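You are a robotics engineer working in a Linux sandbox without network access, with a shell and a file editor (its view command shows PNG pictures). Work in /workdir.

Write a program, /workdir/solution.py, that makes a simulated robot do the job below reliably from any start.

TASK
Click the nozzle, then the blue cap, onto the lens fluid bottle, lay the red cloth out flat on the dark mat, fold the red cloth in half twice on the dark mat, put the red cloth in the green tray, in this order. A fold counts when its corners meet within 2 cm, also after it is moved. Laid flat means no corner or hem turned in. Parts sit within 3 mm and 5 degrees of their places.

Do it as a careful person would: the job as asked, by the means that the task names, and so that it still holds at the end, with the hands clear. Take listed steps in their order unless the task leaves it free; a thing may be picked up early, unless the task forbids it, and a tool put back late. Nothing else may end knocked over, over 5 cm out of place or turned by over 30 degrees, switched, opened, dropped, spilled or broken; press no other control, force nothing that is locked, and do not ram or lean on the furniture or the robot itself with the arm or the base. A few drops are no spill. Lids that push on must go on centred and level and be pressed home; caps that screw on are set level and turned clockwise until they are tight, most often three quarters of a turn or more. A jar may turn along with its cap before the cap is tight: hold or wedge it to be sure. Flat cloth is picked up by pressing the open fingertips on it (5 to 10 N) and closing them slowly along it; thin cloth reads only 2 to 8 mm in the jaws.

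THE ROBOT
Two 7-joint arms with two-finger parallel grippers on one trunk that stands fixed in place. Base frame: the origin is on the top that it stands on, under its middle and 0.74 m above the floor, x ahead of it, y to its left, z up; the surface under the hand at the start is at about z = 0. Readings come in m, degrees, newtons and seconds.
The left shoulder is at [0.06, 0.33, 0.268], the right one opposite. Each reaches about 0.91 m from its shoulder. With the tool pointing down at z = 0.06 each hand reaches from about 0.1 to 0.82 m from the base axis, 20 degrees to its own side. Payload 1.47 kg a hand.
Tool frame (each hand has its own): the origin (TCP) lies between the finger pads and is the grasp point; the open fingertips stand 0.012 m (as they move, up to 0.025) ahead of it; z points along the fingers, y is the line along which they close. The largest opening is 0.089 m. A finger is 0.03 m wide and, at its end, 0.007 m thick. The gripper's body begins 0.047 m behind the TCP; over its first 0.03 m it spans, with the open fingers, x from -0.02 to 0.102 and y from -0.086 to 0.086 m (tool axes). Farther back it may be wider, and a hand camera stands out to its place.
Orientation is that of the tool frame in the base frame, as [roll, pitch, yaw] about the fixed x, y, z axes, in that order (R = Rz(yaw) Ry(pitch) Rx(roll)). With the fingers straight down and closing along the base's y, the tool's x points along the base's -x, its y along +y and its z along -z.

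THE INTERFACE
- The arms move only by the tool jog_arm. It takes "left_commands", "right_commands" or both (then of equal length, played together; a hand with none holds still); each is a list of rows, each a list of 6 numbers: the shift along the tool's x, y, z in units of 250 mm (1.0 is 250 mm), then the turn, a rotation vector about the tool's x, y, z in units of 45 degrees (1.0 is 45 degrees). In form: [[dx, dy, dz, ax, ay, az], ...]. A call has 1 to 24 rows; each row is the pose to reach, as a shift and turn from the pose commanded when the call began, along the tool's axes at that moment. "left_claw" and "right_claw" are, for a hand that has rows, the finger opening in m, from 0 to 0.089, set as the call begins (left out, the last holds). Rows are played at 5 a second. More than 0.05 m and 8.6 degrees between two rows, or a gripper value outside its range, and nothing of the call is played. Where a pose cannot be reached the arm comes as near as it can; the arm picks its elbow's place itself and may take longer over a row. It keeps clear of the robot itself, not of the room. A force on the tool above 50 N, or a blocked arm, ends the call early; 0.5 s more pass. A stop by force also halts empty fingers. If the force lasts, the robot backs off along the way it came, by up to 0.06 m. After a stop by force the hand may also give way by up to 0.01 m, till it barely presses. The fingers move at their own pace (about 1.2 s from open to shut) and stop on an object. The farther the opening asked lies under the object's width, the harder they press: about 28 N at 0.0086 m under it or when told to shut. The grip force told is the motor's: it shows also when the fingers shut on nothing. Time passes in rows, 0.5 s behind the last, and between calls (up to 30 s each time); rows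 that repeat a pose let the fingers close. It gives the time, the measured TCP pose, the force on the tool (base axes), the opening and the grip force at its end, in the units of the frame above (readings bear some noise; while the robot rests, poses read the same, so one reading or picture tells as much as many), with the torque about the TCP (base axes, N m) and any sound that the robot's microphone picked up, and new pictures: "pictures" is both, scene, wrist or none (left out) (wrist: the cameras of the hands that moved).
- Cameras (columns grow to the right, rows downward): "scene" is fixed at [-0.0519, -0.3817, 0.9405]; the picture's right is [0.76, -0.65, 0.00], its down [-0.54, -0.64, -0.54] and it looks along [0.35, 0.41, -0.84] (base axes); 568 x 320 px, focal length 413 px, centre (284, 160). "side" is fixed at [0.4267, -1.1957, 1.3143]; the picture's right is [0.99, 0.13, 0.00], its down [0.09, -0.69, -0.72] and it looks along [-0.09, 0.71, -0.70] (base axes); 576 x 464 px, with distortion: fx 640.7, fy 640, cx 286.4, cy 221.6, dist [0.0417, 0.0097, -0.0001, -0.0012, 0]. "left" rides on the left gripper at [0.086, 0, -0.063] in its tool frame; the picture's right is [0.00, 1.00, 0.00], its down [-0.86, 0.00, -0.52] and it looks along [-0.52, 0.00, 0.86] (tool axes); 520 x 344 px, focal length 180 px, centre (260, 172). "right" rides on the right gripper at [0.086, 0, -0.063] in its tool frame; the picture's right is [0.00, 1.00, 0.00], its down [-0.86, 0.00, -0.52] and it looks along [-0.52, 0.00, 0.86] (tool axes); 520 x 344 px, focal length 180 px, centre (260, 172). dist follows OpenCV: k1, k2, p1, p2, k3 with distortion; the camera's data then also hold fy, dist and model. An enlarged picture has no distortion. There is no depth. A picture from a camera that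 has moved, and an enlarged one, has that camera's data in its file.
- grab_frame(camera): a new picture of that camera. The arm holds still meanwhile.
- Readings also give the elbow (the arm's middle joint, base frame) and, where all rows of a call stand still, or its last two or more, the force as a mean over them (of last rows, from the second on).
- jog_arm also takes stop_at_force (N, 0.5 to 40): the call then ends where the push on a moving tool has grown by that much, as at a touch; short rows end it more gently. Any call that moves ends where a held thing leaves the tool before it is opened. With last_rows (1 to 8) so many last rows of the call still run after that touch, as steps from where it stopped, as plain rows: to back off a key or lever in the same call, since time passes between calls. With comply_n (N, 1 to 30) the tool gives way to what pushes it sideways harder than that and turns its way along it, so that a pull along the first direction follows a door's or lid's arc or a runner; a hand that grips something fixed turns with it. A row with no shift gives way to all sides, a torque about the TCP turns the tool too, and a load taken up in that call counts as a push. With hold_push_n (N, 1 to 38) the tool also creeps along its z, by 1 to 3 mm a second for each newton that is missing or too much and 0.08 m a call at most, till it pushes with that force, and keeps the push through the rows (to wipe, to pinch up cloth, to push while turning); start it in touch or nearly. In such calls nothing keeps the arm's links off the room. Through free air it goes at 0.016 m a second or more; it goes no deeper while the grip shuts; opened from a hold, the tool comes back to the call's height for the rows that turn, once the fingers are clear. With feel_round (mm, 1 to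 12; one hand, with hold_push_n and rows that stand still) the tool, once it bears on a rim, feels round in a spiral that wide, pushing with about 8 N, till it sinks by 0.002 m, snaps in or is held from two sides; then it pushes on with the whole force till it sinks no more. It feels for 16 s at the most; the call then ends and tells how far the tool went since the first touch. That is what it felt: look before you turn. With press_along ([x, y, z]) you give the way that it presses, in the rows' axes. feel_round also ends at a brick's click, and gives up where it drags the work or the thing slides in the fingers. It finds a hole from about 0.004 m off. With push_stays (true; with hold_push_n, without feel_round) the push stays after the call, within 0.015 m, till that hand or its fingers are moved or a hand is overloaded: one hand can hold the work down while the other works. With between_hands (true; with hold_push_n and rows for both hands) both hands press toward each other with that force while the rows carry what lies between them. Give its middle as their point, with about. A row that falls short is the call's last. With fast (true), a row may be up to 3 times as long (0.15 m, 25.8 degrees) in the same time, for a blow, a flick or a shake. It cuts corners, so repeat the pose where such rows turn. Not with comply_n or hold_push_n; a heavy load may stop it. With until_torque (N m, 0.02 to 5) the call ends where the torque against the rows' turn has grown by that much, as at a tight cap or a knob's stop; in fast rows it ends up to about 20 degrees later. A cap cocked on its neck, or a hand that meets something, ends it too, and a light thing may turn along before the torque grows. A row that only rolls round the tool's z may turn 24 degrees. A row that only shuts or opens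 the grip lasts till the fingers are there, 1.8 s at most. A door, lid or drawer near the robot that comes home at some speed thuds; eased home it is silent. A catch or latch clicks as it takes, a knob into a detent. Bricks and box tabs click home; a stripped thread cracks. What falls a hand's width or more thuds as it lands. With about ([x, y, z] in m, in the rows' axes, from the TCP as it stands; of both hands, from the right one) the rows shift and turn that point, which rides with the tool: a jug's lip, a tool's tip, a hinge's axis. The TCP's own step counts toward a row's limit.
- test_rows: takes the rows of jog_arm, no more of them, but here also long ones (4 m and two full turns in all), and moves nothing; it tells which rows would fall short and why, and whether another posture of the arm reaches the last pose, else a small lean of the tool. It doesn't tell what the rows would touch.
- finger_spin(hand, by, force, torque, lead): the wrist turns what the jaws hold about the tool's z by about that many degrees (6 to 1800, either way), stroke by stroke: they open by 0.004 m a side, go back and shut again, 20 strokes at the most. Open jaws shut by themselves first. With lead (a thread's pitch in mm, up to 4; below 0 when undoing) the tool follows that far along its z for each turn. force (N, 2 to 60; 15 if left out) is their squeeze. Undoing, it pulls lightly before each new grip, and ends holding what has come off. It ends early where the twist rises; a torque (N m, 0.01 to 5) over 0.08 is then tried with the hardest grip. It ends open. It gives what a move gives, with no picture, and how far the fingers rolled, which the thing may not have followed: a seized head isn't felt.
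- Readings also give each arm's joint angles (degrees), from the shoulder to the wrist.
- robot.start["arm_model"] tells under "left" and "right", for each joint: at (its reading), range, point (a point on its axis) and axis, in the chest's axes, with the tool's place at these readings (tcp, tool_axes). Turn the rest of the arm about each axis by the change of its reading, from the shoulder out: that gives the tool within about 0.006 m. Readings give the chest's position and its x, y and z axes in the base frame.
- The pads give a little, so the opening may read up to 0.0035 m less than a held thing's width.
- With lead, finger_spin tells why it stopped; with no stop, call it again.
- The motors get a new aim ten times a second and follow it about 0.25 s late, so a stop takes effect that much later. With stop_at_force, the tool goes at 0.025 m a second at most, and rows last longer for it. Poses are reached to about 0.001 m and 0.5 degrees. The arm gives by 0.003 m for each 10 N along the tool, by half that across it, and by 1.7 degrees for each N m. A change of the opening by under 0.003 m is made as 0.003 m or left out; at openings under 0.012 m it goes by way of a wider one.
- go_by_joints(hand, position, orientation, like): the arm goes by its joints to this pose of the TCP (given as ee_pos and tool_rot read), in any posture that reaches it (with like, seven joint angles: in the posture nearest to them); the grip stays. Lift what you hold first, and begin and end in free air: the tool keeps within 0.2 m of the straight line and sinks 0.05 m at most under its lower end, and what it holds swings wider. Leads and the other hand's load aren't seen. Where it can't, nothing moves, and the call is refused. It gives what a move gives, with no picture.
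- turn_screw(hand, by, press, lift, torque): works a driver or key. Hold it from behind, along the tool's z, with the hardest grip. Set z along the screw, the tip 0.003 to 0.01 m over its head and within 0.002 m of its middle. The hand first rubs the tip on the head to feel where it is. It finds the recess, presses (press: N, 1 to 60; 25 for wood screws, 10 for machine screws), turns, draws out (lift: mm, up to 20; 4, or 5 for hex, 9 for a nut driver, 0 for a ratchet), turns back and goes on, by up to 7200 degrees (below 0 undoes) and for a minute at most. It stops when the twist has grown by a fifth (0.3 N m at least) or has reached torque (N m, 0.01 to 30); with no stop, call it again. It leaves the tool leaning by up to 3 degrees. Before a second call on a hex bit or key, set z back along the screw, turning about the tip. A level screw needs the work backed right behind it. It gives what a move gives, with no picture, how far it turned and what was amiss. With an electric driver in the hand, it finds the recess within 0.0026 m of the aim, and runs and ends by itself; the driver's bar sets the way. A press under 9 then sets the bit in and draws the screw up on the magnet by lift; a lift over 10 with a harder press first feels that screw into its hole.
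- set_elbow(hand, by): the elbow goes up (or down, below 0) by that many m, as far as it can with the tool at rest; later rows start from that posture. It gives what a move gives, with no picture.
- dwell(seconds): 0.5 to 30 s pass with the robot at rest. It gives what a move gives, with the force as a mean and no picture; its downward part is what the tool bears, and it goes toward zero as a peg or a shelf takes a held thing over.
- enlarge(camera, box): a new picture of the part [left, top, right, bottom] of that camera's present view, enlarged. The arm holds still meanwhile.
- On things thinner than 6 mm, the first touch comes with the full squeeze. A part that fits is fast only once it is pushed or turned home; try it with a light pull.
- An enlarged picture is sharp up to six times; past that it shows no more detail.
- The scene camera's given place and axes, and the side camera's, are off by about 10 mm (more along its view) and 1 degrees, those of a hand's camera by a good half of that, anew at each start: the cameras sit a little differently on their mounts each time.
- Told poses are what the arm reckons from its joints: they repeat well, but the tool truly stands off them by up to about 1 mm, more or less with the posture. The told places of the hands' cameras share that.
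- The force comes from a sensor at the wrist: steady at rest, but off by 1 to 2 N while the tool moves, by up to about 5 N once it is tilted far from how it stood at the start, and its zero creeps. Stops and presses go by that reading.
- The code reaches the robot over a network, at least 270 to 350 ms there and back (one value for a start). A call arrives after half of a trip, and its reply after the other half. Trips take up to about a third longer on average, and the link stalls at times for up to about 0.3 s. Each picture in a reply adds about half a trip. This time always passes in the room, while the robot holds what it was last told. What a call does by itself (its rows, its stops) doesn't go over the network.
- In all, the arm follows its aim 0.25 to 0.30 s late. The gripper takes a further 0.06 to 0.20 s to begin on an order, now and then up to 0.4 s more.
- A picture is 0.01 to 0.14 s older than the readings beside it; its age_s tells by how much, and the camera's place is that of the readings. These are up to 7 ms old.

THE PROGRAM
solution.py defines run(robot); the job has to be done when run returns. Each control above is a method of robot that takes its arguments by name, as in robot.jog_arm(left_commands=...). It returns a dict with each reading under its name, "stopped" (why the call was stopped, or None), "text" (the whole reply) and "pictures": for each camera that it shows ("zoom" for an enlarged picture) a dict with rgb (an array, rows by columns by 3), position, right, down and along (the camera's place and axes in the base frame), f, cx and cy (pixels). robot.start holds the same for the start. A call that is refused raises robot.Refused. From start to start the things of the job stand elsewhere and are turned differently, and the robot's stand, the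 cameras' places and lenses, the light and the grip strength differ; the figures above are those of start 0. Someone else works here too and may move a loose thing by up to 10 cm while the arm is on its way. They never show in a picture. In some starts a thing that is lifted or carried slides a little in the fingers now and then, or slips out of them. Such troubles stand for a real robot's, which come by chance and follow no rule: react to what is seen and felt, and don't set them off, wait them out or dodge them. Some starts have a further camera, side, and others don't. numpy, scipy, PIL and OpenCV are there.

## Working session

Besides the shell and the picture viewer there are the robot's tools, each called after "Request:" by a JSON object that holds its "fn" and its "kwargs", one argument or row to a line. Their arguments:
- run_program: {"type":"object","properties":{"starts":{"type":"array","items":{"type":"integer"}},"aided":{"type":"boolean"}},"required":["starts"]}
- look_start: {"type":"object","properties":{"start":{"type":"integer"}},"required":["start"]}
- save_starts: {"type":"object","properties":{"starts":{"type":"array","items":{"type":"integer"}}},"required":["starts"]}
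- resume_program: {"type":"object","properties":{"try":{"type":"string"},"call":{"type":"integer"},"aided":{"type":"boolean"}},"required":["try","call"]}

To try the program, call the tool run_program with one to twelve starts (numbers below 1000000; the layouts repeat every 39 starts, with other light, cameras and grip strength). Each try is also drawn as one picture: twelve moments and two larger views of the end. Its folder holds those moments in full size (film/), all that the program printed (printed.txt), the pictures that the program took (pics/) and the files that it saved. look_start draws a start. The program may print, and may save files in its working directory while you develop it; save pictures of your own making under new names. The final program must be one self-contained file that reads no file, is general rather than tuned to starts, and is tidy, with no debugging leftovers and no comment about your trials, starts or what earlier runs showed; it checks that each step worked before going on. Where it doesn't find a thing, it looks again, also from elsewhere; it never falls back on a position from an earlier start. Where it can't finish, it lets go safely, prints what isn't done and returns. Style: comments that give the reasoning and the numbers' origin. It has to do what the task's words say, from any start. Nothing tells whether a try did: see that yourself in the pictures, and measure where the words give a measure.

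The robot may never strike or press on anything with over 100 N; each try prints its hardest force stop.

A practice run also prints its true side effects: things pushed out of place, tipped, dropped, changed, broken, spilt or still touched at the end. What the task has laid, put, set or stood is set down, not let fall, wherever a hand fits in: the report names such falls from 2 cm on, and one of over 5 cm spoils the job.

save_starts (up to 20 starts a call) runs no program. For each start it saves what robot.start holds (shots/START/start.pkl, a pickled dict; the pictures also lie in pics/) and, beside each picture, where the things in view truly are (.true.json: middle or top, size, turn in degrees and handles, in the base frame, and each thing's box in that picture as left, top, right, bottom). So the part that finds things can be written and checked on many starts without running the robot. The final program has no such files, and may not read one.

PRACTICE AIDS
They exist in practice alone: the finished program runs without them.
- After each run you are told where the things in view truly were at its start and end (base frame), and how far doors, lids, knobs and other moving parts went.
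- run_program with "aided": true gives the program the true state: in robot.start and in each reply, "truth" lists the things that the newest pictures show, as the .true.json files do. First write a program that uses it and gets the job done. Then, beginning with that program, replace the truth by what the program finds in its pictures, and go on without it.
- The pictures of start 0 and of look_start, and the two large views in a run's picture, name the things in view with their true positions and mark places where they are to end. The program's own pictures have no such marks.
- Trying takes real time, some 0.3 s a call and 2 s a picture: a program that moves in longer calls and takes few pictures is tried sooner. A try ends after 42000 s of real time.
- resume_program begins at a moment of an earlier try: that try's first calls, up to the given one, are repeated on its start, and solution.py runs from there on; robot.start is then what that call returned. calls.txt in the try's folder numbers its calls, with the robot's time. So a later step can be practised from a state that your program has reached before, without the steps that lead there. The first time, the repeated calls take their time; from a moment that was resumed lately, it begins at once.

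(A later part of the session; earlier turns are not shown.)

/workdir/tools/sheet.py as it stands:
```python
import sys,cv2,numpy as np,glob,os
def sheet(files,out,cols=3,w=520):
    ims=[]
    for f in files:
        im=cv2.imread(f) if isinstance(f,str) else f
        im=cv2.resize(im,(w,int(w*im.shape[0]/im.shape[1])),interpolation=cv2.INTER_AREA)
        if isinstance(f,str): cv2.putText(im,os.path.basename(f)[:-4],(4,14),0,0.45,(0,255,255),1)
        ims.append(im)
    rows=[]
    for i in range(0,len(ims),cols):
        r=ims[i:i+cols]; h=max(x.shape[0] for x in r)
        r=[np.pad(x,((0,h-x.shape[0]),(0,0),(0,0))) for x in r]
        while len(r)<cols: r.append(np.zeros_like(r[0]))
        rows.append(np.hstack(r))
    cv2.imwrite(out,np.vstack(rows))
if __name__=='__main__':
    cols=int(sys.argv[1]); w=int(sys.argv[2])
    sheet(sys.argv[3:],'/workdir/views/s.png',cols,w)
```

Request:
{"fn": "resume_program", "kwargs": {
  "try": "023_start157",
  "call": 158,
  "aided": true
}}

```text
start 157: the program ran to its end; ended at 426 s after 45 calls; force stops 0; side effects: none; picture: runs/030_start157/film.png
truly, at the start (base frame, m): lens fluid bottle middle [0.261, -0.082, 0.037], turned -107.0 degrees; white dropper nozzle middle [0.107, 0.08, 0.014], turned 165.0 degrees; blue dropper cap middle [0.266, -0.152, 0.01], turned 27.0 degrees; red cloth middle [0.202, -0.256, 0.014], its own corners [[0.13, -0.196, 0.002], [0.093, -0.235, 0.001], [0.185, -0.386, 0.001], [0.312, -0.322, 0.001]], 29% lying open; dark mat top [0.355, 0.23, 0.0], turned 90.0 degrees; cloth tray top [0.499, -0.165, 0.004], turned -78.0 degrees; green tray middle [0.499, -0.165, 0.011], turned -78.0 degrees
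truly, at the end (base frame, m): lens fluid bottle middle [0.261, -0.082, 0.037], turned -107.0 degrees; white dropper nozzle middle [0.107, 0.08, 0.014], turned 165.0 degrees; blue dropper cap middle [0.266, -0.152, 0.01], turned 27.0 degrees; red cloth middle [0.451, 0.114, 0.003], its own corners [[0.357, 0.149, 0.004], [0.36, 0.142, 0.012], [0.355, 0.134, 0.001], [0.355, 0.139, 0.002]], 27% lying open; dark mat top [0.355, 0.23, 0.0], turned 90.0 degrees; cloth tray top [0.499, -0.165, 0.004], turned -78.0 degrees; green tray middle [0.499, -0.165, 0.011], turned -78.0 degrees; pegged wooden platter middle [0.255, -0.57, 0.019], turned -90.0 degrees
{'op': 0.078, 'push': 11, 'draw': 0.032, 'lift': 0.008}
BEFORE e [-150. -142.  148.  150.] u [-59. -67. -67. -70.] z [1. 6. 1. 4.]
PINCH [('left', 0.0029, 27.4), ('right', 0.0032, 27.9)]
SHUT e [-99. -90. 116. 119.] u [-80. -81. -69. -67.] z [1. 8. 1. 4.]
LIFTED e [-78. -68.  88.  90.] u [-75. -78. -73. -71.] z [1. 7. 1. 3.]
PACKET e [-22. -14. -15. -11.] u [-54. -55. -61. -64.] z [ 4. 12.  2.  1.] spread 15
```

```bash
cd /workdir; python3 tools/sheet.py 6 320 $(for d in $(ls -d runs/0*_start* | tail -2); do ls -tr $d/[osv]_*.jpg $d/v_01*.jpg | tail -12; done); d=$(ls -d runs/0*_start* | tail -1); grep -E '^(  #|Z)' $d/log.txt | sed -n 5,18p | sed 's/J\[[^]]*\]//g' | cut -c1-230
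```

```text
  #8 jog_arm t369.5 real10 {'stop_at_force': 3} | l n8 [0.4627, 0.1953, 0.0187] F[0.4, -0.2, 0.4] w0.0781 g0.2  stopped in row 7 (left hand): the force on the tool changed by as much as was asked; the commanded pose now lies on th
  #9 jog_arm t371.8 real15 {'stop_at_force': 3} | r n8 [0.3696, 0.1304, 0.0191] F[0.7, 0.6, 0.8] w0.0781 g0.5  stopped in row 7 (right hand): the force on the tool changed by as much as was asked; the commanded pose now lies on th
  #10 jog_arm t373.8 real20 {'hold_push_n': 11} | l n3 [0.4648, 0.194, 0.0175] F[-0.3, 0.0, 10.6] w0.0792 g4.8  | r n3 [0.3711, 0.1325, 0.0181] F[-0.3, -0.9, 10.8] w0.0796 g4.5  
  #11 jog_arm t375.0 real23 {'hold_push_n': 11, 'left_claw': 0.07, 'right_claw': 0.07} | l n2 [0.4654, 0.1954, 0.0194] F[0.3, -1.5, 13.1] w0.0716 g5.0  | r n2 [0.3713, 0.134, 0.0203] F[2.1, 2.0, 11.2] w0.0712 g4.0  
  #12 jog_arm t377.0 real29 {'hold_push_n': 11, 'left_claw': 0.062, 'right_claw': 0.062} | l n2 [0.4603, 0.1981, 0.0167] F[0.6, -0.3, 6.4] w0.064 g1.7  | r n2 [0.3702, 0.132, 0.0218] F[1.8, 1.6, 13.4] w0.0636 g4.5  
  #13 jog_arm t379.0 real34 {'hold_push_n': 11, 'left_claw': 0.054, 'right_claw': 0.054} | l n2 [0.4624, 0.1963, 0.0144] F[-0.2, -0.4, 7.6] w0.056 g2.2  | r n2 [0.3696, 0.1312, 0.0227] F[1.5, 1.4, 12.5] w0.0557 g3.6  
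  #14 jog_arm t380.9 real40 {'hold_push_n': 11, 'left_claw': 0.046, 'right_claw': 0.046} | l n2 [0.4632, 0.1954, 0.014] F[-1.0, -0.5, 10.2] w0.0496 g4.1  | r n2 [0.3694, 0.1306, 0.0238] F[1.5, 2.1, 11.1] w0.0467 g2.8  
  #19 jog_arm t384.7 real57 {} | l n3 [0.4625, 0.1976, 0.0225] F[-0.2, -0.3, 7.5] w0.0467 g1.4  | r n3 [0.368, 0.1283, 0.026] F[0.9, 0.6, 2.0] w0.0448 g0.3  
  #20 jog_arm t390.6 real81 {'left_claw': 0.0, 'right_claw': 0.0} | l n1 [0.4645, 0.1971, 0.0269] F[-2.2, -0.3, 15.2] w0.0032 g28.2  | r n1 [0.369, 0.129, 0.0282] F[0.4, 0.5, 5.3] w0.0065 g11.7  
Z [(np.float64(0.014), np.float64(0.0269)), (np.float64(0.0238), np.float64(0.0282))]
  #21 jog_arm t392.4 real89 {} | l n2 [0.4607, 0.1978, 0.034] F[0.0, -0.5, -0.5] w0.0029 g27.4  | r n2 [0.3684, 0.1279, 0.0406] F[0.8, 0.5, 0.0] w0.0032 g27.9  
  #27 jog_arm t396.2 real107 {} | l n4 [0.4622, 0.1972, 0.0819] F[0.1, -0.2, -0.5] w0.0029 g28.0  | r n4 [0.3699, 0.1312, 0.0848] F[0.7, 0.5, -0.1] w0.0032 g27.5  
  #31 jog_arm t402.2 real133 {} | l n19 [0.3852, 0.3078, 0.1877] F[0.3, -0.6, -0.5] w0.0029 g28.5  | r n19 [0.2932, 0.2387, 0.1897] F[0.8, 0.5, -0.2] w0.0032 g28.1  
  #34 jog_arm t406.8 real154 {} | l n14 [0.5101, 0.127, 0.03] F[-0.1, -0.3, 1.3] w0.0029 g28.1  | r n14 [0.4207, 0.0634, 0.0381] F[1.4, 2.3, 7.1] w0.0036 g28.0  
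```

View /workdir/views/s.png

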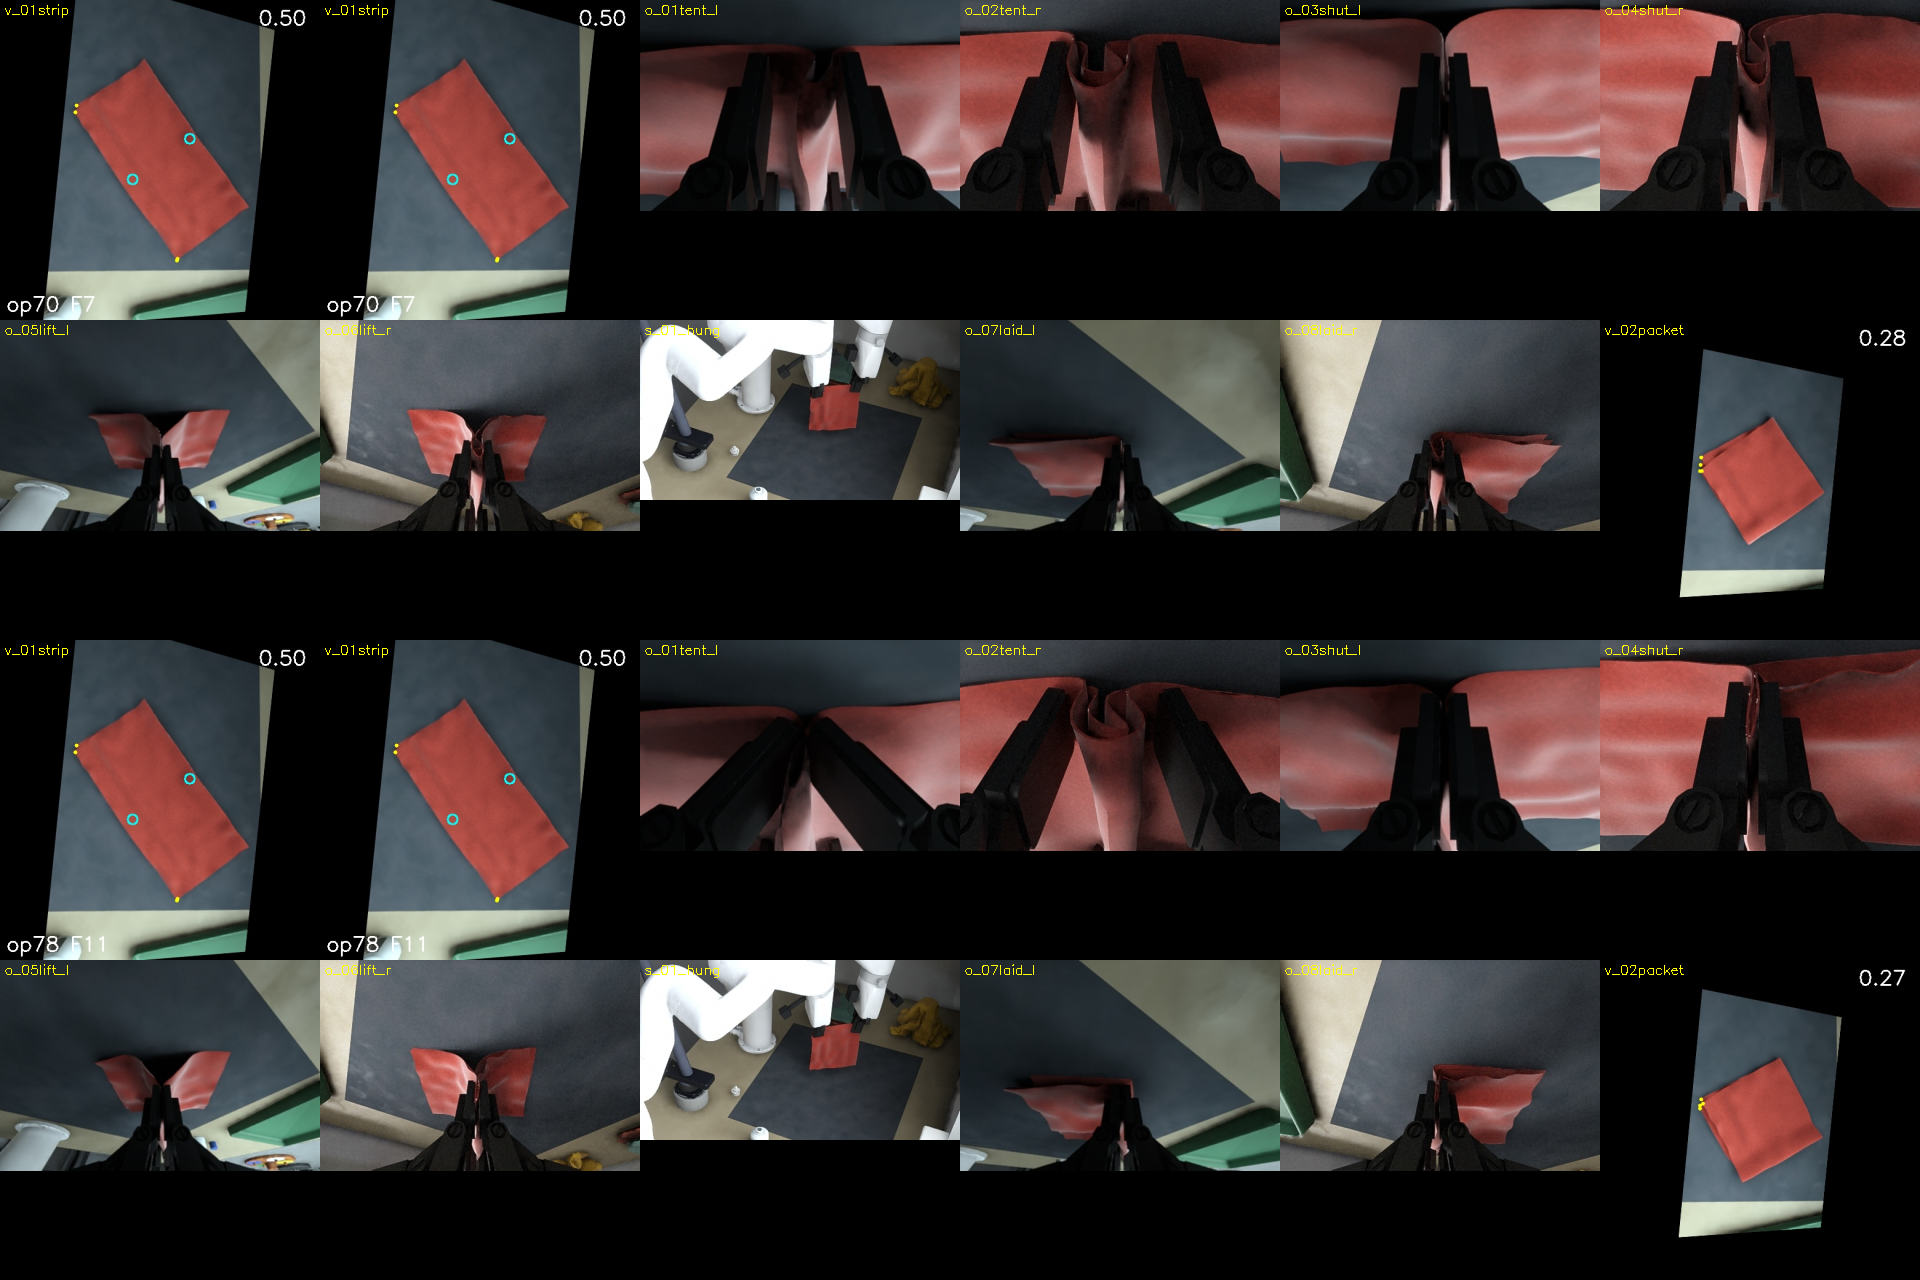

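```bash
cd /workdir
python3 tools/sheet.py 3 620 runs/029_start157/o_02tent_r.jpg runs/029_start157/o_04shut_r.jpg runs/029_start157/o_01tent_l.jpg runs/030_start157/o_02tent_r.jpg runs/030_start157/o_04shut_r.jpg runs/029_start157/o_08laid_r.jpg
```

```text
(no output)
```

View /workdir/views/s.png

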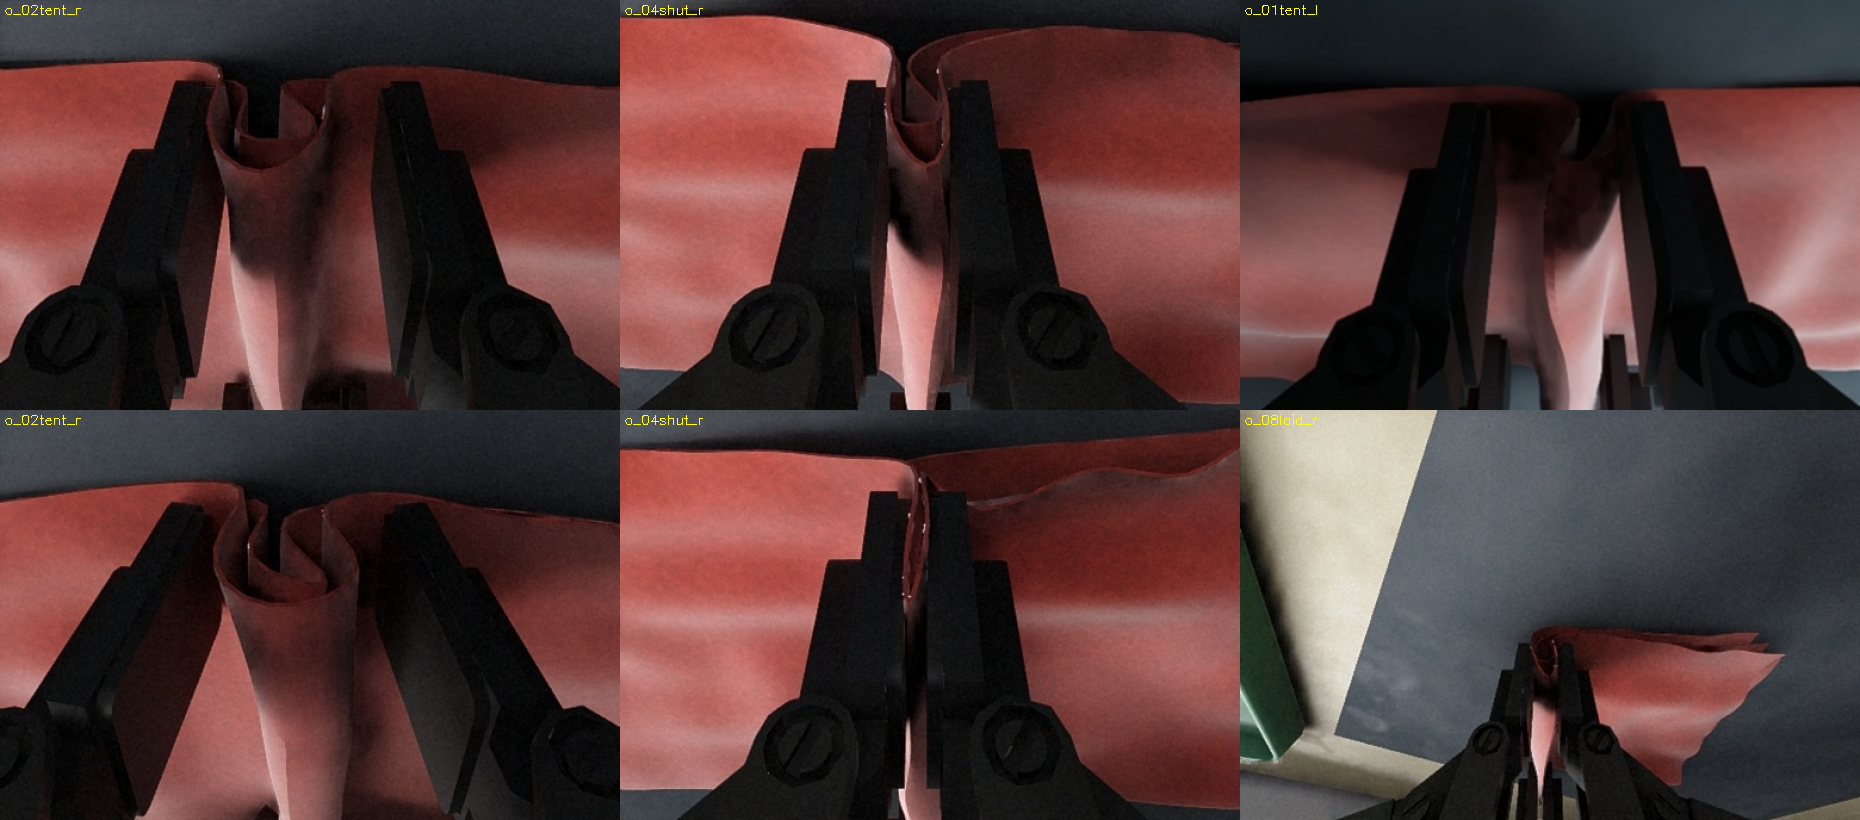

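```bash
cd /workdir && ls -la && cat build.sh && wc -l dev/*.py
```

```text
total 120
drwxr-xr-x  10 agent agent  4096 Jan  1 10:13 .
drwxr-xr-x  22 root  root   4096 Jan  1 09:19 ..
drwxr-xr-x   2 agent agent  4096 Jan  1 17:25 __pycache__
-rwxr-xr-x   1 agent agent   127 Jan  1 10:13 build.sh
drwxr-xr-x   2 agent agent  4096 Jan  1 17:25 dev
drwxr-xr-x   2 agent agent  4096 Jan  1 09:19 pics
drwxr-xr-x 105 agent agent  4096 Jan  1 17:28 runs
drwxr-xr-x  42 agent agent  4096 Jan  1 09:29 shots
-rw-r--r--   1 agent agent 68153 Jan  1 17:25 solution.py
drwxr-xr-x   3 agent agent  4096 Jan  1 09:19 start0
drwxr-xr-x   2 agent agent  4096 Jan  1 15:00 tools
drwxr-xr-x   2 agent agent  4096 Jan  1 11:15 views
#!/bin/sh
cd /workdir; f=""; for p in "$@"; do f="$f dev/$p.py"; done; cat $f > solution.py; python3 -m py_compile solution.py
    36 dev/aid.py
    32 dev/aid2.py
    65 dev/bench.py
   410 dev/cloth.py
    88 dev/clothsee.py
    40 dev/devtools.py
    23 dev/e1.py
    24 dev/e2.py
    24 dev/e3.py
    18 dev/e4.py
    86 dev/fold2x.py
    92 dev/lib0.py
   206 dev/motion.py
    34 dev/r10.py
     3 dev/r6.py
     9 dev/r7.py
    18 dev/r8.py
    43 dev/r9.py
    21 dev/res.py
    55 dev/space.py
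   207 dev/vision.py
    37 dev/x1.py
    18 dev/x2.py
    34 dev/x3.py
    56 dev/x4.py
   133 dev/x5.py
   110 dev/x6.py
    69 dev/x7.py
    34 dev/xbase.py
  2025 total
```

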